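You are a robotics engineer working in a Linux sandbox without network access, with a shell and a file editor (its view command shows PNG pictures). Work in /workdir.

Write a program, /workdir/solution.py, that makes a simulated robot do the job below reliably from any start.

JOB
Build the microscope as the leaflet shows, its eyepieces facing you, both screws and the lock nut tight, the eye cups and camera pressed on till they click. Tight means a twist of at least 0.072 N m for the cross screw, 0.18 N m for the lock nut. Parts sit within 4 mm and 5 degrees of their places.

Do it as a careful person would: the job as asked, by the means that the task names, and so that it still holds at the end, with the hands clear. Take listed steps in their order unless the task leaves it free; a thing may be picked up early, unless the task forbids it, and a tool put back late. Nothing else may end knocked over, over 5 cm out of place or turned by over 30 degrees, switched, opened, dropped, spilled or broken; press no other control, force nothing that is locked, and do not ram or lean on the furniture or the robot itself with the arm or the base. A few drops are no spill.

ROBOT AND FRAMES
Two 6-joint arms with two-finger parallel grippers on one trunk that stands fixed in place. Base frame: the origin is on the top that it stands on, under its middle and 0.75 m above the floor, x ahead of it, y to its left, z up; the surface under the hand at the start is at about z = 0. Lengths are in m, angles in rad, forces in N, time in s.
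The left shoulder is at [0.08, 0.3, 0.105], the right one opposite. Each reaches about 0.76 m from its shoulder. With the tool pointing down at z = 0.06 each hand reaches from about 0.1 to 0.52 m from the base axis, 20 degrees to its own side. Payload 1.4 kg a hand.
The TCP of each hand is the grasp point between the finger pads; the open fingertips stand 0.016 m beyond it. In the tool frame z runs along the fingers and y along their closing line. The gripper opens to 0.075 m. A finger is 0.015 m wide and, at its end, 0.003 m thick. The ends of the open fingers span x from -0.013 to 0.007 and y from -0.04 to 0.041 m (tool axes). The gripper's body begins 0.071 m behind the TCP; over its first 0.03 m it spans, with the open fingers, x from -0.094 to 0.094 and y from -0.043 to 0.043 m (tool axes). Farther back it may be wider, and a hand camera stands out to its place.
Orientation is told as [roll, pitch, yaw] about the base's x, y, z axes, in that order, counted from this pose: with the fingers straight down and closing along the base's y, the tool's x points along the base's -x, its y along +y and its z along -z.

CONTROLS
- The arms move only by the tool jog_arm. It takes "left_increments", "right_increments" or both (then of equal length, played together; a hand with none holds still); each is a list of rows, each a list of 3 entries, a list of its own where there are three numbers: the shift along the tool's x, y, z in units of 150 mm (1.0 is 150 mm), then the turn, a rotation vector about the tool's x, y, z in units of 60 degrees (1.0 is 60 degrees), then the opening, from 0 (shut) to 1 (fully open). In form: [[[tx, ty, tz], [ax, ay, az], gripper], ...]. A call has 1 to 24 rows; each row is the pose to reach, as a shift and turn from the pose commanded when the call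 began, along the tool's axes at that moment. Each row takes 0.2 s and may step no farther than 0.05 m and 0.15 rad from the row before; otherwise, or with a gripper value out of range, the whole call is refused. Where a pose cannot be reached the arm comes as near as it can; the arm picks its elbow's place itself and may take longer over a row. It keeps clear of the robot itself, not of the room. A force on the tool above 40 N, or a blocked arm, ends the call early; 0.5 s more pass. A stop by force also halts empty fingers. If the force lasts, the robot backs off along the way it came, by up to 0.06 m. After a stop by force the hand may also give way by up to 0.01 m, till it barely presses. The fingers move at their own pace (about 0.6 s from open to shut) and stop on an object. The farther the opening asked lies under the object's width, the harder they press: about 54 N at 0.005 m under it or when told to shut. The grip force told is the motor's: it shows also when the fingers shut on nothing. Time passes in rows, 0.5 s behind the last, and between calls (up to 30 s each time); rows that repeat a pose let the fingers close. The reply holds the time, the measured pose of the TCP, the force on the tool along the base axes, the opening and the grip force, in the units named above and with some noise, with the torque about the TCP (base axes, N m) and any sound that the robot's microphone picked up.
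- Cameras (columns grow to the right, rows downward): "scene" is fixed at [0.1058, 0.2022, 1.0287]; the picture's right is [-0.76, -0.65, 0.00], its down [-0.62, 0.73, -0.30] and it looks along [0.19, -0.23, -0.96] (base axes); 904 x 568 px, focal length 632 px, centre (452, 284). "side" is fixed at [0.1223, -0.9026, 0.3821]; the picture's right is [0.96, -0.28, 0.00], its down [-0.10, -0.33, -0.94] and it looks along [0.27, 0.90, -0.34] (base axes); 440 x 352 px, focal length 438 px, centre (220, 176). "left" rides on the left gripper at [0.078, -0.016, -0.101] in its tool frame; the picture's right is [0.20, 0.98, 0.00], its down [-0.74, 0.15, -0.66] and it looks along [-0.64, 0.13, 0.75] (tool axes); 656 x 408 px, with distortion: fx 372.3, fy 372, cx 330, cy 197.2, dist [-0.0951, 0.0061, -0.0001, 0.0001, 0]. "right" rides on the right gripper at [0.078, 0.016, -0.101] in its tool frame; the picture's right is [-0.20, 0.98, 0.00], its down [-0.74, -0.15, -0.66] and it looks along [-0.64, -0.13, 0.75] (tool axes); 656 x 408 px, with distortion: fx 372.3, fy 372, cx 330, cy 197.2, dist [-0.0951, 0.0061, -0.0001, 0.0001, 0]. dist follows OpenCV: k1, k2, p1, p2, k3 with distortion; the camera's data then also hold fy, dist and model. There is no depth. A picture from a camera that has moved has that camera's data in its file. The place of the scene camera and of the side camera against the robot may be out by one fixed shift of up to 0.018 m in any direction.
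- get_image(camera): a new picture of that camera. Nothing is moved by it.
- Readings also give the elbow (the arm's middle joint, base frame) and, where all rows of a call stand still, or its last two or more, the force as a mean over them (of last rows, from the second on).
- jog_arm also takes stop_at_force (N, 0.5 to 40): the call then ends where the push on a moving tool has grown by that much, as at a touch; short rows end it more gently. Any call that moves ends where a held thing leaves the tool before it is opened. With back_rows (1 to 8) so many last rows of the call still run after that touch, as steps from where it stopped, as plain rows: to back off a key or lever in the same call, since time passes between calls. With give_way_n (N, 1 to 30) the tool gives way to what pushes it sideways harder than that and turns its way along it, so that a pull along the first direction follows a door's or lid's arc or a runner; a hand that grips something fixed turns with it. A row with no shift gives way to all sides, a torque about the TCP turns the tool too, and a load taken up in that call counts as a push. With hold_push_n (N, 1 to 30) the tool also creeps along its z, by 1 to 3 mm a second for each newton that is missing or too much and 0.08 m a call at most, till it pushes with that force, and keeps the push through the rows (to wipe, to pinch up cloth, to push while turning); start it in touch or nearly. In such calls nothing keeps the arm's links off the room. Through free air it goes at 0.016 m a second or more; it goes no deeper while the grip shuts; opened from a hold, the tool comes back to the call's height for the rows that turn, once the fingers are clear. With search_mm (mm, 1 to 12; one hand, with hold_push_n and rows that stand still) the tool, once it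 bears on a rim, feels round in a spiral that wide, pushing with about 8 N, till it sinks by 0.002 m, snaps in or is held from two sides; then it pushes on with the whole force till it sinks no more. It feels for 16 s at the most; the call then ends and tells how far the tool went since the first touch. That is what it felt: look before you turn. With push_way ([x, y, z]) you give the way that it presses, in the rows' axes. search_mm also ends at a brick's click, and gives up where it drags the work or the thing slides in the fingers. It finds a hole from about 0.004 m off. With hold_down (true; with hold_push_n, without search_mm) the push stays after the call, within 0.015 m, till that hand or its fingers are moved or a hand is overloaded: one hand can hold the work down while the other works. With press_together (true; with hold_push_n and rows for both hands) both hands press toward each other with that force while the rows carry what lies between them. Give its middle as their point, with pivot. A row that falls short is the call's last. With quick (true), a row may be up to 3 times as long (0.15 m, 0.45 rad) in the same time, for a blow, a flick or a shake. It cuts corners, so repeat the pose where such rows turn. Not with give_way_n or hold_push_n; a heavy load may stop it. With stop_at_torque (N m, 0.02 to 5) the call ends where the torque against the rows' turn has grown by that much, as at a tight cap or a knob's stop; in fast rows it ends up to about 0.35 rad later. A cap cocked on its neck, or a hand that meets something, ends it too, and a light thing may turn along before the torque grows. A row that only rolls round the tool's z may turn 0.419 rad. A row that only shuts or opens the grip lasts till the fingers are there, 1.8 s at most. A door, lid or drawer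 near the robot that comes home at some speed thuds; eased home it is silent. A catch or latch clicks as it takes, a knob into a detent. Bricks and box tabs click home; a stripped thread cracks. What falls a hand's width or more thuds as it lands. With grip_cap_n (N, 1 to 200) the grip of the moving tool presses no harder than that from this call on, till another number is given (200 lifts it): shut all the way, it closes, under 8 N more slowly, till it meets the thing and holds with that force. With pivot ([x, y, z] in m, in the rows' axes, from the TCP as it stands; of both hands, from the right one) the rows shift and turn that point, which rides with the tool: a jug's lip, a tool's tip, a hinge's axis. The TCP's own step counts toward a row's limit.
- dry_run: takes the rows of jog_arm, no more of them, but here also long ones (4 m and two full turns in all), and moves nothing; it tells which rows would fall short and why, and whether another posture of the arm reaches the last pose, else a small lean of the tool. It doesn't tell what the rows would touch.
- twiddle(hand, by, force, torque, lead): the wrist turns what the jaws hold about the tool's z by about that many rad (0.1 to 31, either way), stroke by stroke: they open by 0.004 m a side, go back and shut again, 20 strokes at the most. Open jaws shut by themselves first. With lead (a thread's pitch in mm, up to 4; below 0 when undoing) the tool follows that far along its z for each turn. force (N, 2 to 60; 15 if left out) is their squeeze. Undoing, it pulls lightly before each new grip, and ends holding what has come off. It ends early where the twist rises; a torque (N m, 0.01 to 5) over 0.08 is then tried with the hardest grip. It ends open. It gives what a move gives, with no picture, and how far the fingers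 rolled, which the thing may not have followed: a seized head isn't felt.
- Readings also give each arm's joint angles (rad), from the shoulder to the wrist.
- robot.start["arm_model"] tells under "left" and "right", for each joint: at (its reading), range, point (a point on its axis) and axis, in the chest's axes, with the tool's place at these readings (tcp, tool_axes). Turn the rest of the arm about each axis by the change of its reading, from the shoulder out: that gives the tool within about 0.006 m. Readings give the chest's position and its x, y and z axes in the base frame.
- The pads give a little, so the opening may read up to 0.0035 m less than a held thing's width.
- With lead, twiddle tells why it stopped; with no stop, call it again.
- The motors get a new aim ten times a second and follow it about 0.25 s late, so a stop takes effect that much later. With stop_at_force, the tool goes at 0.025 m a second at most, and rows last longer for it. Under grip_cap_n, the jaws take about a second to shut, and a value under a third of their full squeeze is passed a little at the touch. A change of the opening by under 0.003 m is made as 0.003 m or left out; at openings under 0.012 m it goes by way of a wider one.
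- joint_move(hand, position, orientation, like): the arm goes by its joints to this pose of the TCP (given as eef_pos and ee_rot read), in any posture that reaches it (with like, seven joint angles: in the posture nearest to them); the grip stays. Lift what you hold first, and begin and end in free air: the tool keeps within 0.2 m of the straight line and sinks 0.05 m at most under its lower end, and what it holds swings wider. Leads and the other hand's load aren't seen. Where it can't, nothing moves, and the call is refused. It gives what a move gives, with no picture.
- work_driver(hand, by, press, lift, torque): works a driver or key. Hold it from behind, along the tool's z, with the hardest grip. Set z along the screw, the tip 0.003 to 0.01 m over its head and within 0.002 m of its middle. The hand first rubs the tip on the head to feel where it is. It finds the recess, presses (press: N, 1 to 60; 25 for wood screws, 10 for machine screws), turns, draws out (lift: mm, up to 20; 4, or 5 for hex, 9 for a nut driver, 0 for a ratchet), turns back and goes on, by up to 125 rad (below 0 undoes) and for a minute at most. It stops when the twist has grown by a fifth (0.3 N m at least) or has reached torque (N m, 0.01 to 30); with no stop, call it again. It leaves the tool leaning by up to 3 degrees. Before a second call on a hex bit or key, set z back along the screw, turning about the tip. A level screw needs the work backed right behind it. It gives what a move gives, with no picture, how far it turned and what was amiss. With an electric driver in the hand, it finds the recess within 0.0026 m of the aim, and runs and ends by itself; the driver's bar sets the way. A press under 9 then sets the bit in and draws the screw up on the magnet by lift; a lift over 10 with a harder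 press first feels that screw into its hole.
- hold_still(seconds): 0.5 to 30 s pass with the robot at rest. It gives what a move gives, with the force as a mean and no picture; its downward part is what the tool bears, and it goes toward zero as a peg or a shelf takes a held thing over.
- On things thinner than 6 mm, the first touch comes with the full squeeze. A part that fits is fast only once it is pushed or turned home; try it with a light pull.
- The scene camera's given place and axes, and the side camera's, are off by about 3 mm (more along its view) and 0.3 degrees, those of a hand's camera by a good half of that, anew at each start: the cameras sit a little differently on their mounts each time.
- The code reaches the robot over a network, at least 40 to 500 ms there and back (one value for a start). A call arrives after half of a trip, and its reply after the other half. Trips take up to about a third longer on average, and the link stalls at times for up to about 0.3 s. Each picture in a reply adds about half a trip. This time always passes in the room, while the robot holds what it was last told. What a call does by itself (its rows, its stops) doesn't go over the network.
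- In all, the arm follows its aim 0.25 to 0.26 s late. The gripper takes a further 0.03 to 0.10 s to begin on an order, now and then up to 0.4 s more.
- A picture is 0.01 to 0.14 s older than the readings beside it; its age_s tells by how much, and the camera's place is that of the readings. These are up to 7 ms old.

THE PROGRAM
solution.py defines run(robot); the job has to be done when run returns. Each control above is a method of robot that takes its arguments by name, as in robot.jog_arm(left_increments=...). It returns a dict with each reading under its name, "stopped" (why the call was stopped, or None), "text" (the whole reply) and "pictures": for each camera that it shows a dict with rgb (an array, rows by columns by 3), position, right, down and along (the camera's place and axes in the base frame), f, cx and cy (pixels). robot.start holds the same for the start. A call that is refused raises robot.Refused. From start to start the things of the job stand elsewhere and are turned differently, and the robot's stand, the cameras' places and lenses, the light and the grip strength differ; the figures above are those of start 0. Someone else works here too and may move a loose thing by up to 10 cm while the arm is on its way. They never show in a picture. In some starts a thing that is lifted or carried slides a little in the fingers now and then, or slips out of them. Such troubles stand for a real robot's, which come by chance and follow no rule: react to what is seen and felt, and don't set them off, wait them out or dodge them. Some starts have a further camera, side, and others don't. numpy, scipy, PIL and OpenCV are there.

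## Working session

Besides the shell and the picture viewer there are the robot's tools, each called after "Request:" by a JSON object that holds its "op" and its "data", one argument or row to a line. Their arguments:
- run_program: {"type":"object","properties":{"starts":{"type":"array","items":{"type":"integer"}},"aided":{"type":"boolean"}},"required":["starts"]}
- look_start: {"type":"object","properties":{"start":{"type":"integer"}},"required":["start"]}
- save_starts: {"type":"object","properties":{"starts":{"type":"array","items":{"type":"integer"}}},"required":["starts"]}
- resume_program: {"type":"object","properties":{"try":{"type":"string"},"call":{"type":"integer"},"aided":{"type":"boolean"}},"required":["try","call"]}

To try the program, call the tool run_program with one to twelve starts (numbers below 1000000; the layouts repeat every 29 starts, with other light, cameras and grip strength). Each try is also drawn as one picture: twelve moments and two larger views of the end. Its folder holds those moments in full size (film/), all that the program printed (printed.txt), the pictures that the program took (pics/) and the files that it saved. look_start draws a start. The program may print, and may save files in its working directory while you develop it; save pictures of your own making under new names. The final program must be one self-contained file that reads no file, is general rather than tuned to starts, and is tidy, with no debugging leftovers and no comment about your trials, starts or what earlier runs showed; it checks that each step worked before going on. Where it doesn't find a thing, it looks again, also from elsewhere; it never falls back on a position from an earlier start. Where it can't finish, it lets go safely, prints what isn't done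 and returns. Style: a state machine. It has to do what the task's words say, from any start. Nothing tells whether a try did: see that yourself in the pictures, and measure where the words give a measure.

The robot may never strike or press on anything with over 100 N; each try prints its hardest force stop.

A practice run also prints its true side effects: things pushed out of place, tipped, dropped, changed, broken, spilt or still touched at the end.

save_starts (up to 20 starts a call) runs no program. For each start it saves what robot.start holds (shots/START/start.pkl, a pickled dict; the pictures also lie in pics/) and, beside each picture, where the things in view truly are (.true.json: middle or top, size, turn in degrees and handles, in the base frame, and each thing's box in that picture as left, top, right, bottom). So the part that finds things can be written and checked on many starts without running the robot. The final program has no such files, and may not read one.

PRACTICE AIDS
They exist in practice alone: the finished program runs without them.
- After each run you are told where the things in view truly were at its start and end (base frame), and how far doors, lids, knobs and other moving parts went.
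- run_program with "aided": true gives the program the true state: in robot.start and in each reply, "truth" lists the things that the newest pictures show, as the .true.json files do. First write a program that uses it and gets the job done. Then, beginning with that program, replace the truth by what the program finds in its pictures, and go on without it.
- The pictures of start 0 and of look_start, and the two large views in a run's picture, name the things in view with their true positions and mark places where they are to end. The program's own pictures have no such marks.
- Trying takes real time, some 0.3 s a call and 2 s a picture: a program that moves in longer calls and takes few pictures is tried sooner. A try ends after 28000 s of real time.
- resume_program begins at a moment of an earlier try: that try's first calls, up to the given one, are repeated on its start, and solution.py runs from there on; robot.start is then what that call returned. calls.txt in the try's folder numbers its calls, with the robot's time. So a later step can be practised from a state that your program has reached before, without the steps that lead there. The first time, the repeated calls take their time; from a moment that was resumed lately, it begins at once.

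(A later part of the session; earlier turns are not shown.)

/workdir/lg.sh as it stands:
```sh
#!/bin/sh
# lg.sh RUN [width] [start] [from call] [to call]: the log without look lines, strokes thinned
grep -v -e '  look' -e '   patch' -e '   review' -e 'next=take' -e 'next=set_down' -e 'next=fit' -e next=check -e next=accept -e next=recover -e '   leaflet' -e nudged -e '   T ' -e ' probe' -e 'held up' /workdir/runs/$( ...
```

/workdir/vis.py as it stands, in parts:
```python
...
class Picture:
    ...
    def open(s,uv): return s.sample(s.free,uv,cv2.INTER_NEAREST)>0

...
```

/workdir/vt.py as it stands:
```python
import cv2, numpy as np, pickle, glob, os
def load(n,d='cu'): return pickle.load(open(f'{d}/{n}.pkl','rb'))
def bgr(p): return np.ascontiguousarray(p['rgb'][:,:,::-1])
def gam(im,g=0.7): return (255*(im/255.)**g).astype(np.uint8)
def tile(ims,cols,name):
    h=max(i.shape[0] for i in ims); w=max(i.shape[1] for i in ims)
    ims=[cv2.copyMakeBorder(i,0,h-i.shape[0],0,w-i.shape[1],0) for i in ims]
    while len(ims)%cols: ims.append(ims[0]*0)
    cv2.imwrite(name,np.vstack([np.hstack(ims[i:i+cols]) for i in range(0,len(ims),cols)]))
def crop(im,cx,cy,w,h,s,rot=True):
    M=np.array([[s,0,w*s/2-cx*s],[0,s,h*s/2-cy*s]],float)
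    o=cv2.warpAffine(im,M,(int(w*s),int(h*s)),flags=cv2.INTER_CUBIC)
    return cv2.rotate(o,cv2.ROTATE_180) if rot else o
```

```bash
cd /workdir; ./lg.sh 68 190 46 130 330 | head -70; ./lg.sh 68 190 46 1330 1420
```

```text
134 hover [0.1 0.2 13.2|-0.2 -0.1 0.2] [0.2 0.2 0.3|0.4 0.3 0.3] [4.2 -3.2 -0.4]
136 seen [0.5 -0.1 -5.6|-0.4 0.4 -0.3] [0.2 0.6 2] 8.25
138 seen [0.3 -0.2 -10.6|-0.1 0.9 -0.4] [0 -0.2 5.2] 2.5
143 result 0.8296 85.58 [0.2 0.1 0.8|-0.4 1.1 -0.4] [0.4 0.3 0.8|0.8 0.6 0.5]
143 == right clip next=plan t=264 cpu=34
143 == right clip next=fetch t=264 cpu=34
143 errand right clip stage clip True r c0.5 l0 w12 h66 z20 r c1.5 l0 w12 h-138 z20 b0.9 [0.348 -0.532]
151 grip stage clip 0.0108 [0.1 0.0 1.0|-0.2 -0.3 0.2]
154 load stage clip 0.8367 [-0.4 -0.1 -1.0|-0.0 0.2 -0.0]
162 hover [-0.2 0.0 13.2|-0.0 0.4 0.3] [0.3 0.2 0.3|0.4 0.5 0.3] [1.5 -1.2 0.4]
164 seen [-0.3 -0.1 -6.2|0.5 0.9 1.0] [-0.7 0.2 0.3] 8.25
166 seen [-0.6 -0.2 -11.2|0.3 0.7 0.6] [0.2 0.7 1.4] 2.5
171 result 0.7961 98.68 [-0.0 0.1 0.2|-0.6 0.7 -0.0] [0.5 0.3 0.6|0.8 1.4 0.5]
171 == column next=plan t=302 cpu=37
171 == column next=stage t=302 cpu=37
171 errand staging eye cup ('zoom barrel', 'r c0.3 l45 w58 h-45 z82', 'r c0.4 l45 w58 h-90 z82', array([ 0.1 , -0.71]))
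185 grip zoom barrel 0.0572 [1.2 -0.1 1.0|-0.3 0.4 0.1]
189 load zoom barrel [-1.5 0.0 -1.5|0.1 -0.2 -0.1]
192 put zoom barrel [2.3 0.9 0.5|0.0 -0.4 -0.1]
196 == column next=plan t=345 cpu=40
196 == column next=stage t=345 cpu=40
196 errand staging eye cup ('binocular head', 'r c2.9 l39 w28 h-49 z45', 'r c3.0 l39 w28 h71 z45', array([ 0.24, -0.25]))
199 TROUBLE the binocular head is not in its place
201 == column next=plan t=356 cpu=43
201 == column next=stage t=356 cpu=43
201 errand staging eye cup None
201 errand staging eye cup ('eye cup', 'r c0.5 l45 w34 h-55 z21', 'r c0.7 l45 w34 h-55 z21', array([ 0.29, -0.7 ]))
215    ! stopped in row 1 (right hand): the held thing left the tool
215 grip eye cup 0.0302 [-1.4 0.4 -0.6|-0.1 -0.3 0.0]
218 load eye cup [1.2 0.0 0.5|-0.0 0.3 0.0]
220 put eye cup [0.8 -1.7 0.8|0.1 0.2 0.2]
224 == column next=plan t=390 cpu=46
224 == column next=stage t=390 cpu=46
224 errand staging camera ('camera', 'r c1.8 l61 w40 h-23 z47', 'r c1.0 l61 w40 h-0 z47', array([ 0.18, -0.49]))
239 grip camera 0.0414 [-0.1 0.2 -0.1|-0.2 0.2 0.1]
243 load camera [-3.3 -0.0 5.3|0.7 4.1 3.5]
243 TROUBLE the right arm does not reach
245 load camera [-3.5 0.0 5.6|0.9 4.8 3.4]
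247 put camera [0.5 1.0 1.9|0.1 0.1 -0.4]
251 == column next=plan t=451 cpu=64
251 == column next=stage t=451 cpu=64
251 == column next=fetch t=451 cpu=64
251 errand column column False r c0.6 l57 w20 h0 z82 r c0.8 l57 w20 h-60 z82 [0.235 -0.33]
263 grip column 0.0198 [-0.6 0.1 0.3|0.1 -0.1 -0.2]
267 load column [0.6 0.0 -0.3|0.0 -0.0 0.3]
269 put column [1.7 -0.0 -0.0|0.0 -0.0 0.3]
273 == column next=plan t=492 cpu=67
273 == column next=stage t=492 cpu=67
273 == column next=fetch t=492 cpu=67
273 errand column column True r c0.9 l27 w20 h-60^ z86 r c1.2 l27 w20 h-90^ z86 b0.4 [0.415 -0.485]
287 grip column 0.0198 [-0.2 -0.3 -0.5|-0.1 0.2 0.0]
290 load column 0.9146 [0.1 -0.0 0.5|0.2 -0.1 0.0]
311 hover [-0.2 -0.6 5.0|0.1 0.0 0.1] [0.3 0.3 0.3|0.1 0.1 0.1] [2.8 0.5 -2.8]
313 seen [0.0 -1.4 0.8|-0.1 -0.0 0.3] [2.2 1.6 5.9] 1.35
314 wiggled
315 seen [1.1 -1.3 0.9|0.0 -0.2 0.4] [3 -0.2 4.8] 1.35
325 hover [-0.3 0.0 6.3|-0.0 -0.3 0.3] [0.2 0.2 0.3|0.1 0.1 0.1] [-2.1 0.5 -4.9]
327 seen [1.1 -0.0 -0.5|0.3 -0.6 0.1] [-3.4 5.1 3.2] 1.35
328 wiggled
329 seen [0.2 0.0 -3.0|-0.0 -0.1 0.2] [3.8 1.2 2.9] 1.35
1330 seen [0.8 0.3 -6.9|0.3 0.1 0.2] [-2.3 0.8 6.1] 3.4
1334 result 0.8499 183.7 [0.0 -0.3 1.6|0.5 0.3 0.0] [0.3 0.3 0.6|0.9 0.9 0.1]
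1334 == left eye cup next=press t=2367 cpu=150
1334 pressing r c0.7 l0 w34 h-0 z19 0.1851
1341    ! heard: snap
1342 pressed 5 [-0.3 -0.1 1.8|0.1 -0.8 -0.0] [-0.00378 0.548 -0.0136] [0.0957 -2.15 0.136] [-8.8 2.2 10.2]
1345 result 0.7642 182.3 [-0.5 0.3 1.5|0.0 -0.8 -0.0] [0.3 0.3 0.4|0.4 0.4 0.2]
1345 == right eye cup next=plan t=2381 cpu=151
1345 == right eye cup next=fetch t=2381 cpu=151
1345 TROUBLE there is no way to get at the right eye cup
1371 == right eye cup next=plan t=2457 cpu=157
1371 == right eye cup next=fetch t=2457 cpu=157
1371 TROUBLE there is no way to get at the right eye cup
1411 == right eye cup next=plan t=2570 cpu=166
1411 == right eye cup next=fetch t=2570 cpu=166
1411 TROUBLE there is no way to get at the right eye cup
1411 == right eye cup next=give_up t=2570 cpu=168
1412 == right eye cup next=report t=2576 cpu=168
1412 == right eye cup next=None t=2576 cpu=169
```

```bash
cd /workdir; python3 ov.py 68_20 1039 1045 1047 1052 -s 1
```

```text
1039 base:48/0.96 block:136/0.78 head:111/0.82 tube:22/0.75 eyepi:13/0.86
1045 head:326/0.45 block:161/0.77 base:53/0.97 eyepi:79/0.90 lamp:15/0.97
1047 head:298/0.36 block:132/0.89 cup:113/0.03 tube:74/0.79
  nudged base 0.6517 0.9413 [3.7 1.2 0.1|-0.0 0.0 0.3]
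  nudged wooden block 0.5496 0.8911 [-4.6 -0.8 0.0|0.0 0.0 0.3]
  nudged camera 0.4665 0.9508 [-5.5 -0.8 0.0|-0.0 0.0 -0.8]
  nudged eye cup 0.4016 0.9223 [2.8 -3.7 0.0|-0.0 -0.0 0.0]
1052 base:132/0.94 barre:100/0.87 arm:78/0.86 lamp:67/0.87 block:51/0.89 camer:50/0.95 cup:41/0.92 cup:40/0.05 nut:20/0.98 colum:20/0.85 eyepi:19/0.82 space:14/0.78 clip:14/0.88 space:11/0.78
```

View /workdir/v/a.png

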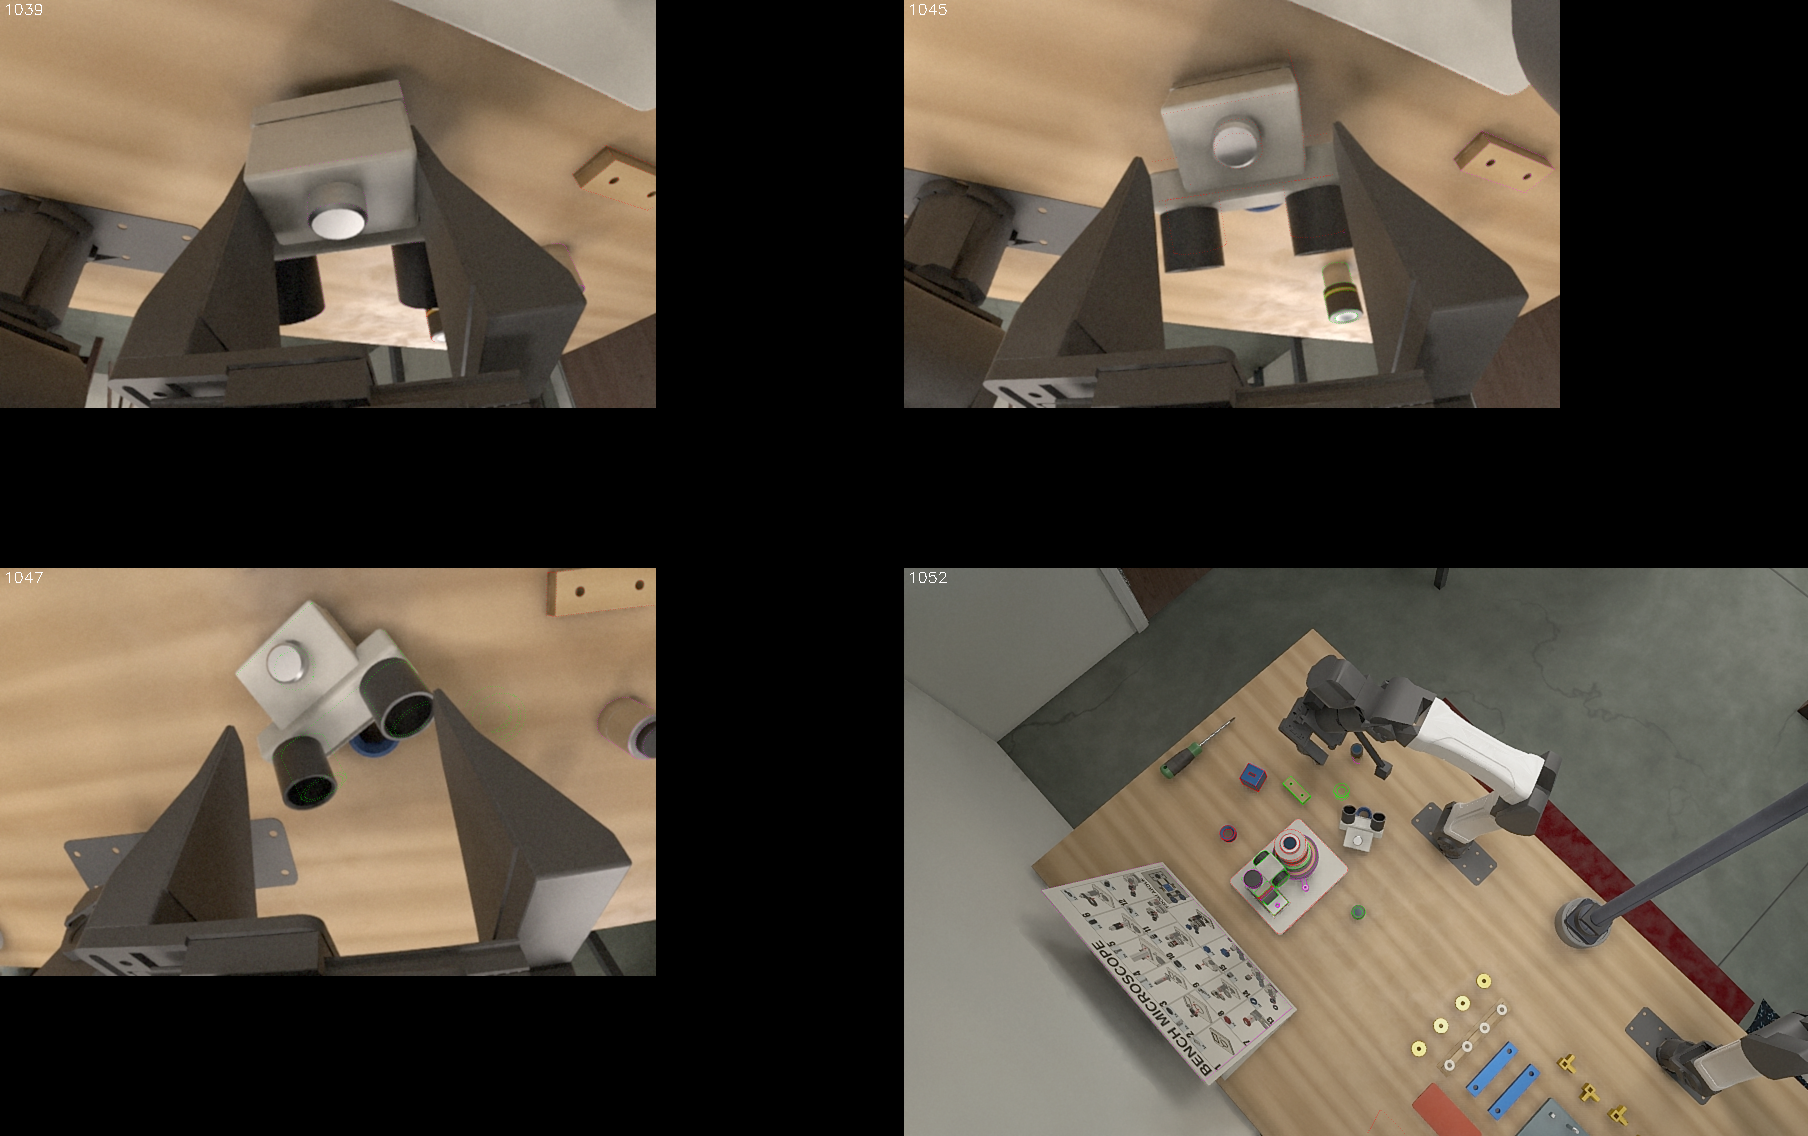

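```bash
cd /workdir; cat src/c_parts.py
```

```text
from b_shape import *
# ---------------------------------------------------------------------------------------------
# The kit. Each part stands on its z = 0; its front is toward -y.

UP = np.array([0.0, 0, 1])
DOWN = np.diag([-1.0, 1, -1, 1])
LEANS = (0, 10, 20, 27, 33, 39, 45, 51, 57, 64, 72)
SIDES, ENDS, ROUND = (90, -90), (0, 180), range(0, 360, 30)


class Grip:
    """The tool's pose in a part's frame, and the width between the pads. They shut on a soft part only by squash.

    axis is the frame of the pinched piece, where that is round. Fingers that come askew turn the part into the grip squared.
    Shut fingers don't hold the part but draw it along by pull."""

    def __init__(self, T, width, cost, lean, spot, squash, axis):
        self.T, self.width, self.cost, self.lean, self.spot, self.squash, self.axis = T, width, cost, lean, spot, squash, axis
        self.squared = self.pull = None

    @property
    def held(self):
        return self.squared or self

    def shifted(self, T, **changes):
        grip = copy.copy(self)
        vars(grip).update(changes, T=T)
        return grip


def pinch(point, headings, width, cost=0.0, spots=((-1, 6),), leans=LEANS, frame=np.eye(4), squash=0.0):
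    """Grips that close on a point of a part. A heading is the way the fingers lean; they close across it.

    A spot is the place (x, z) on the pads, in the tool frame, that meets the point."""
    return [Grip(frame @ mm(*point) @ rz(heading * DEG) @ ry(-lean * DEG) @ DOWN @ rz(flip) @ mm(-x, 0, -z),
                 width * MM, cost + 0.01 * z, lean, np.array([x, 0, z]) * MM, squash * MM, frame @ mm(*point) if headings is ROUND else None)
            for heading in headings for lean in leans for flip in (0, math.pi) for x, z in spots]


class Kind:
    """A kind of thing: its shape, how many turns leave it alike (0: all), its mass and its grips.

    gap is how near the fingers may come to other things when they take it."""

    def __init__(self, name, solids, folds, mass=0.0, grips=(), step=1.5, rests=(np.eye(4),), gap=0.8, blur=0.35):
        self.name, self.shape, self.folds, self.mass, self.gap = name, Shape(solids, step, blur), folds, mass, gap * MM
        self.grips, self.rests, self.colour = list(grips), rests, solids[0].colour
        self.colours = [2 * solid.colour + side for solid in solids[:2] for side in (0, 1)]
        self.turns = [rz(2 * math.pi * k / (folds or 24)) for k in range(folds or 24)]
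        self.skin = np.vstack([solid.skin(6 * self.shape.step) for solid in solids])
        self.sizes = np.array([0.12 if self.colour in (STEEL, PINE) else 0.55, 2.0]) * self.shape.radius


def dots(z, d, x, y=0):
    """A pair of dark holes in a face."""
    return [Solid(BLACK, (z - 1, z + 0.05), d=d, at=(s * x, y), weight=3, ends=(1,)) for s in (1, -1)]


def sleeve(colour, height):
    return Solid(colour, (0, height), box=(36, 32), hole=(24.5, 20.5), bevel=0.6)


TIPS = ((0, 12), (4, 12.5), (-3, 12.5))
CORNERS_OF_PADS = ((0, 13), (4, 13.5), (-3, 13.5))
LYING = mm(0, 0, 2.5) @ ry(83.5 * DEG)
OCULAR = mm(0, -43.5, 52) @ rx(45 * DEG)

BASE = Kind("base", [
    Solid(WHITE, (2.7, 18), box=(160, 200), corner=10.5, bevel=1.1),
    Solid(WHITE, (18, 21), d=69.5, bore=60.4, at=(0, -30), weight=0.5),
    Solid(WHITE, (18, 21), box=(91, 47), hole=(84.4, 40.3), at=(0, 60), weight=0.5), *dots(18, 4.2, 32, 60),
    *(Solid(GREY, (18, 28.8), d=5, at=(x, -6), bevel=1) for x in (46, -46))], 1, 1.0, step=2.5)
DISC = Kind("stage disc", [Solid(BLACK, (0, 7), d=60, bevel=0.5), Solid(BLACK, (3.1, 6.5), d=60.1, ends=(-1,))], 0, 0.03,
            pinch((0, 0, 4), [0], 60, spots=((0, 13.7), (4, 14), (-3, 14))))
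CLIP = Kind("stage clip", [
    Solid(STEEL, (0, 17), d=12, bevel=0.4), Solid(BLACK, (16, 17.05), d=4.8, weight=2, ends=(1,)),
    Solid(STEEL, (7.4, 8.2), box=(29, 8.1), at=(19.5, 0), ends=(1,))], 1, 0.01,
    pinch((0, 0, 11), ENDS, 12, spots=((0, 9),)) + pinch((0, 0, 14), ROUND, 12, 0.3, TIPS[:1])
    + pinch((25, 0, 7.8), ENDS, 8.1, 1.5, TIPS[:1]), step=1)
COLUMN = Kind("column", [
    Solid(STEEL, (0, 8), box=(84, 40), bevel=0.3, ends=(1,)), Solid(STEEL, (8, 165.5), box=(24, 20), bevel=0.4),
    Solid(STEEL, (165.5, 178.6), d=7.5, bevel=0.8), *dots(8, 5.2, 32)], 2, 0.4,
    [g for z, cost in ((150, 1.2), (115, 0.9), (80, 0.2), (50, 0))
     for g in pinch((0, 0, z), [0], 20, cost) + pinch((0, 0, z), [90], 24, cost)], step=2)
SCREW = Kind("screw", [Solid(STEEL, (0, 15), d=5, bevel=0.6), Solid(STEEL, (15, 18.9), d=8.6, bevel=0.9)], 0, 0.004,
             pinch((0, 0, 16.7), [0], 8.6, spots=CORNERS_OF_PADS, leans=LEANS + (83.5, 95, 105, 115, 125, 135))
             + pinch((9.4, 0, 3.2), [90], 19, 2.0, ((0, 13.8), (5, 14.2), (-4, 14.2)), frame=inv(LYING)),
             step=0.8, rests=[LYING], gap=-0.3, blur=0.9)
LONG = Kind("long spacer", [sleeve(BLACK, 70)], 2, 0.06,
            [g for ahead in (0, -8) for g in pinch((ahead, 0, 60), [0], 32) + pinch((0, ahead, 60), [90], 36)])
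LAMP = Kind("ring lamp", [
    sleeve(GREY, 20), Solid(GREY, (0, 13.5), box=(22, 32), at=(0, -31.5), bevel=0.5),
    Solid(GREY, (0, 16), d=90, bore=56, at=(0, -90), bevel=0.5),
    Solid(YELLOW, (15, 16.1), d=78, bore=68, at=(0, -90), weight=0.6)], 1, 0.15,
    [g for y in (-4, -10) for g in pinch((0, y, 13), SIDES, 36, spots=((0, 9),), leans=LEANS + (16, 24))]
    + [g for x in (36.5, -36.5) for g in pinch((x, -90, 10), SIDES, 17, 1.0, ((0, 10),))]
    + pinch((0, -126.5, 10), ENDS, 17, 1.5, ((0, 10),)), step=2)
SHORT = Kind("short spacer", [sleeve(RED, 20)], 2, 0.02,
             [g for ahead in (0, -8) for point, heading, width in (((ahead, 0, 13), 0, 32), ((0, ahead, 13), 90, 36))
              for g in pinch(point, [heading], width, spots=((-1, 9),))])
FOCUS = Kind("focus arm", [
    sleeve(WHITE, 50), Solid(WHITE, (0, 46), box=(38, 39), at=(0, -36.7), bevel=3),
    Solid(WHITE, (0, 15.8), d=64, bore=51, at=(0, -90), bevel=0.5),
    *(Solid(BLACK, (18.8, 33), d=32.4, frame=mm(0, -36.8, 24.3) @ ry(a * DEG), bevel=1) for a in SIDES)], 1, 0.25,
    pinch((0, -37, 27), SIDES, 66, spots=((-1, 4),)) + pinch((0, -2, 38), SIDES, 36, 0.2))
NUT = Kind("lock nut", [Solid(BLACK, (0, 17), d=32.3, bevel=1)], 0, 0.02, pinch((0, 0, 9), [0], 32, spots=((0, 11),)))
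BARREL = Kind("zoom barrel", [
    Solid(BLACK, (0, 43.7), d=49.3, bevel=1), Solid(WHITE, (43.7, 56), d=58.3, bevel=0.5),
    Solid(BLACK, (56, 74.2), d=58.6, bevel=0.3), Solid(WHITE, (74.2, 91.5), d=58.3, bevel=2),
    Solid(STEEL, (91.5, 101.8), d=35.8, bevel=1), Solid(LENS, (101, 101.9), d=23.7, ends=(1,))], 0, 0.3,
    pinch((0, 0, 78), [0], 58))
HEAD = Kind("binocular head", [
    Solid(WHITE, (0, 37.8), box=(56.5, 52.5), at=(0, 6.5), bevel=2), Solid(STEEL, (37.8, 47.7), d=20, at=(0, 14.5), bevel=1),
    Solid(WHITE, (-48, -28), box=(92, 27), frame=OCULAR, bevel=2), Solid(WHITE, (0, 18), box=(56.4, 20), at=(0, -23.5), bevel=1),
    *(Solid(BLACK, (-28, 0), d=28.2, bore=23.6, at=(x, 0), frame=OCULAR, bevel=0.3) for x in (31, -31))], 1, 0.25,
    pinch((0, 18, 27), SIDES, 56) + pinch((0, 14.5, 43.5), ROUND, 20, 0.5, TIPS[:1])
    + [g for x in (31, -31) for g in pinch((x, 0, -14), ROUND, 28.2, 2.5, leans=(0, 20, 39, 57, 75, 90), frame=OCULAR)])
EYEPIECE = Kind("eyepiece", [
    Solid(STEEL, (0, 20), d=23, bevel=0.6), Solid(BLACK, (20, 44.3), d=27.6, bevel=1.2),
    Solid(YELLOW, (25.2, 27.8), d=27.9, weight=0.5), Solid(LENS, (43, 44.5), d=18, ends=(1,))], 0, 0.03,
    pinch((0, 0, 34), [0], 27.6))
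CUP = Kind("eye cup", [Solid(BLUE, (0, 16), d=34, bore=27.7, bevel=1), Solid(BLUE, (10, 12), d=28.6, bore=19.6)], 0, 0.01,
           pinch((0, 0, 9), [0], 34, spots=((0, 10),), squash=2.7), blur=0.6)
TUBE = Kind("camera tube", [Solid(STEEL, (0, 33.7), d=30, bevel=1), Solid(BLACK, (33.7, 41), d=21.6, bevel=1)], 0, 0.04,
            pinch((0, 0, 23), [0], 30))
CAMERA = Kind("camera", [
    Solid(BLUE, (8, 44.5), box=(40.6, 40.6), bevel=2), Solid(BLACK, (0, 8), d=30, bevel=0.5),
    Solid(BLACK, (43, 44.6), box=(15.8, 5.7), weight=2, ends=(1,))], 2, 0.05,
    pinch((0, 0, 30), (0, 90), 40) + pinch((0, 0, 36), (0, 90), 40, 0.1, leans=(51, 57, 61)))

BLOCK = Kind("wooden block", [Solid(PINE, (0, 11.3), box=(64, 24), bevel=0.4), *dots(11.3, 4.9, 18)], 2)
LEAFLET = Kind("leaflet", [Solid(PAPER, (0, 297), box=(2, 420), frame=ry(30 * DEG)),
                           Solid(PAPER, (0, 1.5), box=(150, 420), at=(80, 0), weight=0)], 1, step=6)
POLE = Solid(BLACK, (0, 900), d=50)
STAND = Shape([Solid(BLACK, (0, 40), d=120), POLE], 50)
ARM_FOOT = Shape([Solid(BLACK, (0, 22), box=(80, 204)), Solid(BLACK, (0, 150), d=110)], 50)
FOOT_ZONE = Shape([Solid(BLACK, (0, 58), box=(66, 202)), Solid(BLACK, (0, 116), d=126)], 50)


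class Thread:
    """A thread's travel in its turns, the twist that shows it is tight, the squeeze, and the fingertips' height on its head."""

    TURNS = 6

    def __init__(self, travel, twist, squeeze, over):
        self.travel, self.twist, self.squeeze, self.over = travel * MM, twist, squeeze, over * MM

    def advance(self, angle):
        """How far the head goes down when the hand swings by an angle, of which the pads lose a little."""
        return self.travel * max(angle - 1 * DEG, 0) / (2 * math.pi * self.TURNS)


class Step:
    """A part's place on another one, how deep it goes into or over it, and how far short the hand may let go.

    A part that spins is free to turn in its seat. One with a tilt goes in edge first."""

    def __init__(self, name, kind, carrier, seat, depth, short=0.0, thread=None, clicks=False, spins=False, tilt=0.0):
        self.name, self.kind, self.carrier, self.seat, self.tilt = name, kind, carrier, seat, tilt * DEG
        self.depth, self.short, self.thread, self.clicks, self.spins = depth * MM, short * MM, thread, clicks, spins
        self.highest = thread.travel + 4 * MM if thread else 3.5 * MM if clicks else 2.2 * MM
        self.play = spread(0.25 * MM, np.array([0.3, 0.3, 4 if spins else 0.7 if kind.folds else 0.1]))

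    def offset(self, thing):
        """How far a thing on the carrier is off its place."""
        return min((twist(inv(self.seat @ turn) @ thing.local) for turn in self.kind.turns), key=lambda x: abs(x[5]))

    def place(self, thing, carrier):
        """Takes a part to lie about as it does when it is let go in its seat."""
        A = adjoint(pose(thing.shape.centre))
        doubt = A @ spread(1.5 * MM, np.array([2, 2, 3 if self.kind.folds else 0.1])) @ A.T
        thing.reset(carrier, self.seat @ shift(0, 0, self.thread.travel if self.thread else 0), doubt)
        thing.known, thing.play = True, self.play

    def is_home(self, thing):
        offset = self.offset(thing)
        return offset[2] < self.highest and norm(offset[:2]) < 3 * MM and norm(offset[3:5]) < (12 if self.thread else 4) * DEG

    def seat_in_belief(self, thing):
        """Takes a part to sit as it should. One that spins keeps the heading that was seen."""
        heading, doubt = 0.0, self.play.copy()
        if self.spins:
            heading, doubt[5, 5] = self.offset(thing)[5], thing.doubt(thing.parent)[5, 5]
        thing.reset(thing.parent, self.seat @ rz(heading), doubt)


SWING = math.atan2(24, 46)
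STEPS = [
    Step("stage disc", DISC, "base", mm(0, -30, 18), 3, 2.3, tilt=4),
    Step("left clip", CLIP, "base", mm(-46, -6, 18) @ rz(-SWING), 11, spins=True),
    Step("right clip", CLIP, "base", mm(46, -6, 18) @ rz(math.pi + SWING), 11, spins=True),
    Step("column", COLUMN, "base", mm(0, 60, 18), 3),
    Step("left screw", SCREW, "base", mm(-32, 60, 11), 15, 7.5, Thread(5, 0.08, 55, -1.6)),
    Step("right screw", SCREW, "base", mm(32, 60, 11), 15, 7.5, Thread(5, 0.08, 55, -1.6)),
    Step("long spacer", LONG, "column", mm(0, 0, 8), 157.5),
    Step("ring lamp", LAMP, "column", mm(0, 0, 78), 87.5),
    Step("short spacer", SHORT, "column", mm(0, 0, 98), 67.5),
    Step("focus arm", FOCUS, "column", mm(0, 0, 118), 47.5),
    Step("lock nut", NUT, "column", mm(0, 0, 168), 10.6, 9, Thread(9, 0.2, 25, 4)),
    Step("zoom barrel", BARREL, "focus arm", mm(0, -90, -28), 44),
    Step("binocular head", HEAD, "zoom barrel", mm(0, 0, 91.7), 10, spins=True),
    Step("left eyepiece", EYEPIECE, "binocular head", OCULAR @ mm(-31, 0, -20), 20),
    Step("right eyepiece", EYEPIECE, "binocular head", OCULAR @ mm(31, 0, -20), 20),
    Step("left eye cup", CUP, "binocular head", OCULAR @ mm(-31, 0, 16), 8, clicks=True),
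    Step("right eye cup", CUP, "binocular head", OCULAR @ mm(31, 0, 16), 8, clicks=True),
    Step("camera tube", TUBE, "binocular head", mm(0, 14.5, 37.8), 10),
    Step("camera", CAMERA, "binocular head", mm(0, 14.5, 71.5), 7.5, clicks=True, spins=True),
]
```

```bash
cd /workdir; grep -E " look" runs/068_start20/log.txt | awk '$1<=1046' | grep -oE "^[0-9]+|cup:[0-9/.]+" | tr '\n' ' ' | sed -E 's/ ([0-9]+ )+([0-9]+ cup)/; \2/g' | cut -c1-1800; echo; cat src/g_world.py
```

```text
0; 5 cup:41/0.79 cup:40/0.94; 16 cup:107/0.81 18 cup:99/0.90; 22 cup:109/0.89 25 cup:90/0.83 28 cup:35/0.91; 60 cup:97/0.03 63 cup:96/0.07; 108 cup:27/0.72 110 cup:47/0.75 116 cup:57/0.72 118 cup:58/0.71 120 cup:56/0.78 125 cup:44/0.69 127 cup:55/0.68 130 cup:104/0.73 132 cup:87/0.78 137 cup:31/0.75 143 cup:101/0.80 145 cup:156/0.84; 204 cup:50/0.94 207 cup:58/0.89 214 cup:59/0.91 216 cup:49/0.94 218 cup:50/0.94 222 cup:110/0.78; 228 cup:169/0.69 231 cup:156/0.70 238 cup:86/0.58 244 cup:149/0.63 247 cup:191/0.74 250 cup:146/0.69 253 cup:141/0.69; 444 cup:110/0.02 cup:8/0.95 448 cup:120/0.02 454 cup:135/0.03 459 cup:159/0.03 461 cup:114/0.80 cup:62/0.02 463 cup:147/0.06 cup:47/0.90 465 cup:141/0.11 cup:44/0.95 472 cup:40/0.91 474 cup:25/0.92 476 cup:19/0.95 478 cup:10/0.87; 484 cup:94/0.77 486 cup:84/0.68 488 cup:64/0.64 573 cup:73/0.69 576 cup:63/0.72 661 cup:60/0.70 663 cup:56/0.75 673 cup:47/0.85; 678 cup:77/0.68 680 cup:53/0.68; 726 cup:97/0.02 cup:80/0.83 728 cup:100/0.02 cup:85/0.82 732 cup:101/0.02 cup:85/0.82 734 cup:103/0.02 cup:88/0.81 736 cup:96/0.82 cup:57/0.01 738 cup:104/0.78 cup:13/0.02 740 cup:105/0.76 742 cup:42/0.93; 758 cup:18/0.71 760 cup:14/0.54; 805 cup:14/0.07 810 cup:13/0.02; 823 cup:74/0.01 825 cup:52/0.01 832 cup:30/0.00 834 cup:31/0.01 841 cup:13/0.00; 885 cup:74/0.59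 887 cup:101/0.62; 893 cup:79/0.84 cup:19/0.03 896 cup:65/0.04 cup:45/0.87 903 cup:36/0.62 905 cup:73/0.68 914 cup:79/0.73 916 cup:100/0.75 918 cup:106/0.76 922 cup:69/0.74; 1005 cup:94/0.82 1008 cup:97/0.75 1013 cup:88/0.72 1015 cup:90/0.75 1017 cup:79/0.72 1019 cup:73/0.70 1023 cup:85/0.68 1026 1029 1039 1045 

from f_belief import *
# ---------------------------------------------------------------------------------------------
# The things on the table, followed from picture to picture.

HOVER = 17 * MM
SEEN, LIKELY, SURE = 0.45, 1.3, 1.55


def on_table(T, metres, degrees):
    """The covariance of a thing that rests on the table and may slide and turn there."""
    A = adjoint(inv(T) @ shift(T[0, 3], T[1, 3], 0))
    return A @ spread((metres, metres, 0.05 * MM), np.array([0.03, 0.03, degrees])) @ A.T


def loosely(shape, metres, degrees):
    """The covariance of a thing that may shift any way and turn about its middle."""
    A = adjoint(pose(shape.centre))
    return A @ spread(metres, degrees) @ A.T


def misheading(base):
    """The turn that makes the base face the robot."""
    return (math.pi / 2 - yaw_of(base.T)) % (2 * math.pi) - math.pi


class Thing(Frame):
    """A part or fixture.

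    grain is the finest pixel size at which its kind has been checked and worth the best match found then.
    play is how it may move in its seat, and rise the way by which it comes free."""

    def __init__(self, belief, kind):
        super().__init__(belief, None, np.eye(4), np.zeros((6, 6)))
        self.kind, self.shape, self.known, self.grain, self.worth = kind, kind.shape, False, math.inf, 0.0
        self.play, self.rise = np.zeros((6, 6)), UP * HOVER

    @property
    def loose(self):
        return self.parent is None and not any(getattr(other, "parent", None) is self for other in self.belief.members)

    @property
    def spins(self):
        return self.play[5, 5] > (2 * DEG) ** 2

    def spin(self):
        """The covariance of an unnoticed turn in its seat."""
        return np.diag(np.eye(6)[5] * self.play[5, 5])

    def put(self, T, metres, degrees):
        self.reset(None, T, on_table(T, metres, degrees if self.kind.folds or T[2, 2] < 0.9 else 0.1))
        self.known, self.rise = True, UP * HOVER

    def relabel(self, T):
        """Takes a pose that leaves the thing alike as its pose."""
        A, P = adjoint(inv(T) @ self.T), self.belief.P
        self.local = self.local @ inv(self.T) @ T
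        P[self.slot] = A @ P[self.slot]
        P[:, self.slot] = P[:, self.slot] @ A.T

    def nudged(self):
        """The covariance of an unnoticed push or slip."""
        if self.parent is None:
            return on_table(self.T, 5 * MM, 6 if self.kind.folds or self.T[2, 2] < 0.9 else 0.1)
        return loosely(self.shape, 3 * MM, np.array([4, 4, 6 if self.kind.folds else 0.1]))


class View:
    """A picture, the camera that took it, and how well each thing was seen in it."""

    def __init__(self, picture, camera):
        self.picture, self.camera = picture, camera
        self.quality, self.amount = {}, {}

    def shows(self, thing):
        return self.quality.get(thing, 0.0) > SEEN

    def lacks(self, thing, quality=SEEN):
        return thing in self.quality and self.amount[thing] > 20 and self.quality[thing] <= quality


ROBOT = [(STAND, np.eye(4))] + [(ARM_FOOT, shift(x, y, 0)) for x, y, _ in ROOT.values()]


def note(*words):
    pass


def desc(stance):
    return ""


class Table:
    """A map of where the table has been seen bare, where something unknown lies on it, and how smooth it has looked."""

    CELL, CORNER, SIZE, CLUTTER = 5 * MM, np.array([-0.06, -0.9]), (160, 300), 0.028

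    def __init__(self):
        self.points = np.c_[np.indices(self.SIZE).reshape(2, -1).T * self.CELL + self.CORNER, np.zeros(np.prod(self.SIZE))]
        self.bare, self.taken = np.zeros(self.SIZE, bool), np.zeros(self.SIZE, bool)
        self.room, self.smoothness = np.ones(self.SIZE), np.zeros(self.SIZE, int)

    def spacing(self, mask):
        return cv2.distanceTransform(mask.astype(np.uint8), cv2.DIST_L2, 5).clip(0, 200) * self.CELL

    def around(self, things):
        """The cells under and next to these things."""
        named = np.zeros(self.SIZE, np.uint8)
        for thing in things:
            cells = (apply(thing.T, thing.kind.skin)[:, :2] - self.CORNER) / self.CELL
            cv2.fillConvexPoly(named, cv2.convexHull(np.round(cells[:, ::-1]).astype(np.int32)), 1)
        return self.spacing(named == 0) <= 0.02

    def mark(self, bare, taken, marred, things):
        self.smoothness = np.clip(self.smoothness + np.where(marred, -2, bare).reshape(self.SIZE), -3, 1)
        self.bare |= bare.reshape(self.SIZE)
        self.taken = (self.taken | taken.reshape(self.SIZE)) & ~self.around(things)
        self.room = self.spacing(self.bare | ~self.taken)

    def vacate(self, thing):
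        """Where a part has stood, another can stand."""
        self.smoothness[self.around([thing])] = 1

    def distances(self, points):
        """How far points are from the table and from the unknown things on it."""
        i, j = np.clip(np.round((points[:, :2] - self.CORNER) / self.CELL).astype(int), 0, np.array(self.SIZE) - 1).T
        return np.minimum(points[:, 2], np.hypot(self.room[i, j], np.maximum(points[:, 2] - self.CLUTTER, 0)))

    def clear_points(self, radius):
        x, y, _ = self.points.T
        return self.points[(self.spacing(self.smoothness > 0).ravel() > radius) & (x > 0.05) & (x < 0.62)][::3]

    def shun(self, point):
        self.smoothness[(np.linalg.norm(self.points[:, :2] - point[:2], axis=1) < 0.02).reshape(self.SIZE)] = -3


class World:
    def __init__(self, start):
        self.belief = Belief()
        self.tools = {hand: Tool(self.belief, hand, inverse(hand, told_pose(start, hand))) for hand in HANDS}
        self.cameras = {hand: tool.camera for hand, tool in self.tools.items()}
        self.cameras["scene"] = Frame(self.belief, None, camera_pose(start["pictures"]["scene"]), spread(10 * MM, 0.5))
        self.things = [Thing(self.belief, kind) for kind in [BASE, *(step.kind for step in STEPS), BLOCK, LEAFLET, LEAFLET]]
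        self.base, self.table, self.refused, self.mirages = self.things[0], Table(), [], []
        self.clicked = self.thudded = False
        self.rng = np.random.default_rng(0)
        self.blanks = {hand: Picture(start["pictures"][hand]) for hand in HANDS}

    def listen(self, reply):
        heard = " ".join(line for line in reply["text"].splitlines() if line.startswith("heard"))
        self.clicked |= "click" in heard or "snap" in heard
        self.thudded |= "thud" in heard

    def refuses(self, hand, q):
        """Whether an attempt has failed at about these joint angles."""
        return any(hand == other and np.abs(q - p).max() < 0.2 for other, p in self.refused)

    def doubt_in(self, thing):
        """Gives up a thing's place. It will take a better match to find it there again."""
        thing.known = False
        self.mirages.append((thing.kind, thing.T[:3, 3]))

    def worth_needed(self, kind, T):
        count = sum(other is kind and norm(place - T[:3, 3]) < 0.02 for other, place in self.mirages)
        return min(LIKELY + 0.08 * count, SURE)

    def doubtful(self):
        return [thing for thing in self.movable() if thing.worth < SURE]

    def known(self):
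        return [thing for thing in self.things if thing.known]

    def movable(self):
        return [thing for thing in self.known() if thing.loose and thing.kind.grips]

    def built(self):
        return [thing for thing in self.known() if thing is self.base or isinstance(thing.parent, Thing)]

    def coming(self, kind):
        """The shapes and poses of the parts that are still to be built on before the last one of a kind is fetched."""
        poses, bodies = {"base": self.base.T @ rz(misheading(self.base) * self.askance())}, []
        for step in STEPS[:max(k for k, step in enumerate(STEPS) if step.kind is kind)]:
            poses[step.name] = poses[step.carrier] @ step.seat
            bodies.append((step.kind.shape, poses[step.name]))
        return bodies[len(self.built()) - 1:]

    def askance(self):
        """Whether the base has to be turned to face the robot."""
        return abs(misheading(self.base)) > 16 * DEG

    def may_hold(self, place):
        """Whether a place is near enough to the base for a part of its kit to lie there."""
        return abs(place[1] - self.base.T[1, 3]) < 0.52 if self.base.known else place[1] < 0.45

    def obstacles(self, without=None):
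        """The shapes and poses of the known things. Where the next kit's leaflet has not been made out, it is given room."""
        bodies = [(thing.shape, thing.T) for thing in self.known() if thing is not without]
        if self.base.known and not any(thing.known and not self.may_hold(thing.T[:3, 3]) for thing in self.things[-2:]):
            bodies.append((LEAFLET.shape, shift(0.52, self.base.T[1, 3] + 0.72, 0)))
        return bodies

    def unknown_height(self):
        """How high the tallest part stands that has not been found."""
        return max([t.shape.high[2] for t in self.things[:-3] if not t.known], default=0.0)

    def hide_fingers(self, picture, hand, opening):
        for hull in finger_hulls(hand, opening):
            picture.cover(apply(inv(self.cameras[hand].local), hull), 4, picture.free)

    def blank(self, hand, opening):
        """A picture that only tells which part of a hand camera's view the fingers leave free."""
        picture = copy.copy(self.blanks[hand])
        picture.free = picture.free.copy()
        self.hide_fingers(picture, hand, opening)
        return picture

    def view(self, data, name):
        """Makes a view of a camera's picture, with the robot masked out."""
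        picture, camera = Picture(data), self.cameras[name]
        back = inv(camera.T)
        for hand, tool in self.tools.items():
            if hand == name:
                self.hide_fingers(picture, hand, tool.width)
            else:
                picture.cover_balls(moved(back, tool.balls(tool.q, tool.width)))
        return View(picture, camera)

    def fit(self, view, thing, extra=0.0):
        back = inv(view.camera.T)
        bodies = [(t.shape, t.T) for t in [thing] + [t for t in view.amount if t is not thing and t.known]] + ROBOT
        return Fit(view.picture, [(shape, back @ T) for shape, T in bodies], thing.doubt(view.camera) + extra)

    def observe(self, view, thing, steady=False):
        """Fits a thing to a view and corrects the belief by it. A steady thing is sought farther off only if it isn't seen."""
        best, tool = self.fit(view, thing), view.camera.parent
        view.amount[thing] = best.amount
        if best.amount < 6:
            return
        may_stray = best.amount > (60 if thing is self.base else 15) and not isinstance(thing.parent, Thing)
        if best.solve().quality < (SEEN if steady else 0.7) and may_stray:
            wide = self.fit(view, thing, thing.nudged()).solve()
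            moves = best.edges.jacobian(view.picture, best.guess) @ (wide.x - best.x)
            if wide.quality > max(best.quality + 0.15, 0.7 if steady else 0.55) and np.abs(moves).max() > 2.5:
                note("  nudged", thing.kind.name, best.quality, wide.quality, wide.x)
                thing.loosen(thing.nudged())
                if tool and not any(view.shows(t) and t.parent is not tool for t in view.quality):
                    tool.loosen(6 * tool.wobble())
                best = wide
        view.quality[thing] = best.quality if best.misfit < 40 else 0.0
        if view.shows(thing):
            self.belief.observe(thing.against(view.camera)[1], *best.information())

    def seek(self, view, thing, poses, doubt):
        """Tries a thing that is seen badly, together with what rides on it, at other poses against its parent."""
        local, group = thing.local, [thing] + [t for t in view.amount if t.parent is thing]
        carried = [adjoint(inv(t.T) @ thing.T) for t in group]
        share = (thing.doubt(thing.parent) + doubt) @ np.linalg.pinv(thing.doubt(view.camera) + doubt)
        now = np.average([view.quality.get(t, 0.0) for t in group], weights=[view.amount.get(t, 0.0) + 1 for t in group])
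        found = [(max(0.55, now + 0.15), None)]
        for thing.local in poses:
            fits = [self.fit(view, t, A @ doubt @ A.T) for t, A in zip(group, carried)]
            seen = [fit.solve() for fit in fits if fit.amount > 15]
            if seen:
                quality = np.average([fit.quality for fit in seen], weights=[fit.amount for fit in seen])
                found.append((quality, thing.local @ nudge(share @ fits[0].x) if fits[0] in seen else thing.local))
        quality, T = max(found, key=lambda f: f[0])
        thing.local = local if T is None else T
        note("  sought", thing.kind.name, now, max([f[0] for f in found[1:]], default=0), twist(inv(local) @ thing.local))
        if T is not None:
            thing.loosen(doubt)
            for t in group:
                self.observe(view, t)

    def follow(self, view, steady=None):
        """Fits the known things to a view, the plainest first."""
        back = inv(view.camera.T)
        view.amount = {t: 0.0 for t in self.known() if view.picture.may_show(apply(back @ t.T, t.shape.centre), t.shape.radius)}
        amounts = {t: self.fit(view, t).amount * (3 if t.kind is BASE else 1) for t in view.amount if t.kind is not LEAFLET}
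        for thing in sorted(amounts, key=lambda t: -amounts[t]):
            self.observe(view, thing, thing is steady)
        return view
```

```bash
cd /workdir; cat > t84.py <<'E'
# t84.py RUNS: looks in which a thing is badly missing
import sys,glob,re,collections
for r in sys.argv[1:]:
  for d in sorted(glob.glob(f'runs/{int(r):03d}_start*')):
    bad=collections.defaultdict(list)
    for l in open(d+'/log.txt'):
        if '  look' in l:
            n=int(l.split()[0])
            for k,a,q in re.findall(r'(\w+):(\d+)/([\d.]+)',l):
                if int(a)>40 and float(q)<0.25: bad[k].append(n)
    print(d[5:],'; '.join(f'{k} {len(v)}x {v[:3]}..{v[-1]}' if len(v)>3 else f'{k} {v}' for k,v in bad.items()))
E
python3 t84.py 66 68 | cut -c1-420
```

```text
066_start14 base [404]; head 4x [1250, 1253, 1255]..1257
066_start15 eyepi [8, 1288]; arm [916, 918]; disc [1139]; barre [1276]
066_start19 disc [56, 58]
066_start24 disc [65]; lamp 5x [122, 457, 460]..911; eyepi [477, 1330, 1343]; head [1090]; space [1103, 1106]; cup [1307, 1578]; barre [1310]
066_start29 clip [72, 74]; lamp [871, 1392]; barre [871]; space [871]; head 4x [1447, 1455, 1457]..1467
066_start34 disc [754]; eyepi [1192]; head 23x [1253, 1258, 1260]..1373; camer [1446]
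066_start45 disc [589, 611, 613]; cup 58x [1227, 1230, 1259]..1787; arm [1455, 1474]; head 6x [1459, 1470, 1495]..1559; eyepi 5x [1459, 1461, 1470]..1509; tube 4x [1673, 1677, 1695]..1736; camer [1762]
066_start51 colum [741]
068_start11 disc 4x [173, 1313, 1459]..1461; clip [178, 180]; lamp [919, 921]; barre [1361]
068_start13 disc 8x [66, 798, 937]..2081; eyepi 9x [69, 71, 199]..220; colum 124x [202, 204, 210]..2078; base [451]; lamp [451]; space 5x [746, 749, 751]..757; head [1159, 1618]
068_start18 eyepi [0, 1794, 1796]; arm [173]; space 5x [1160, 1661, 1732]..2804; cup 5x [1430, 1433, 1438]..1442; disc 12x [1546, 1655, 1935]..3134; barre [2174, 2855]
068_start20 eyepi [0]; cup 21x [60, 63, 444]..1056
068_start26 lamp 4x [790, 792, 797]..906; colum [790]; space [987, 989]; camer [1677]
068_start27 lamp 16x [182, 185, 199]..909; cup 7x [1494, 1497, 1502]..1696; camer [1748, 1769]
068_start28 lamp [188, 302]; eyepi [969]; camer [1304]
068_start43 head [1287]
068_start46 head [199]; disc 4x [375, 379, 392]..1246; barre [1346]
068_start6 arm [13, 713]; disc [97]; clip [269]; colum [269]; space 5x [652, 710, 713]..909; eyepi [1106, 1112]; camer [1247, 1251, 1252]
068_start8 disc [61, 1325, 1327]; colum [438, 440]; space [940, 1079, 1385]; camer [987, 1418]; eyepi [1135]; barre [1383]
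068_start9 lamp [946]; space [1210]
```

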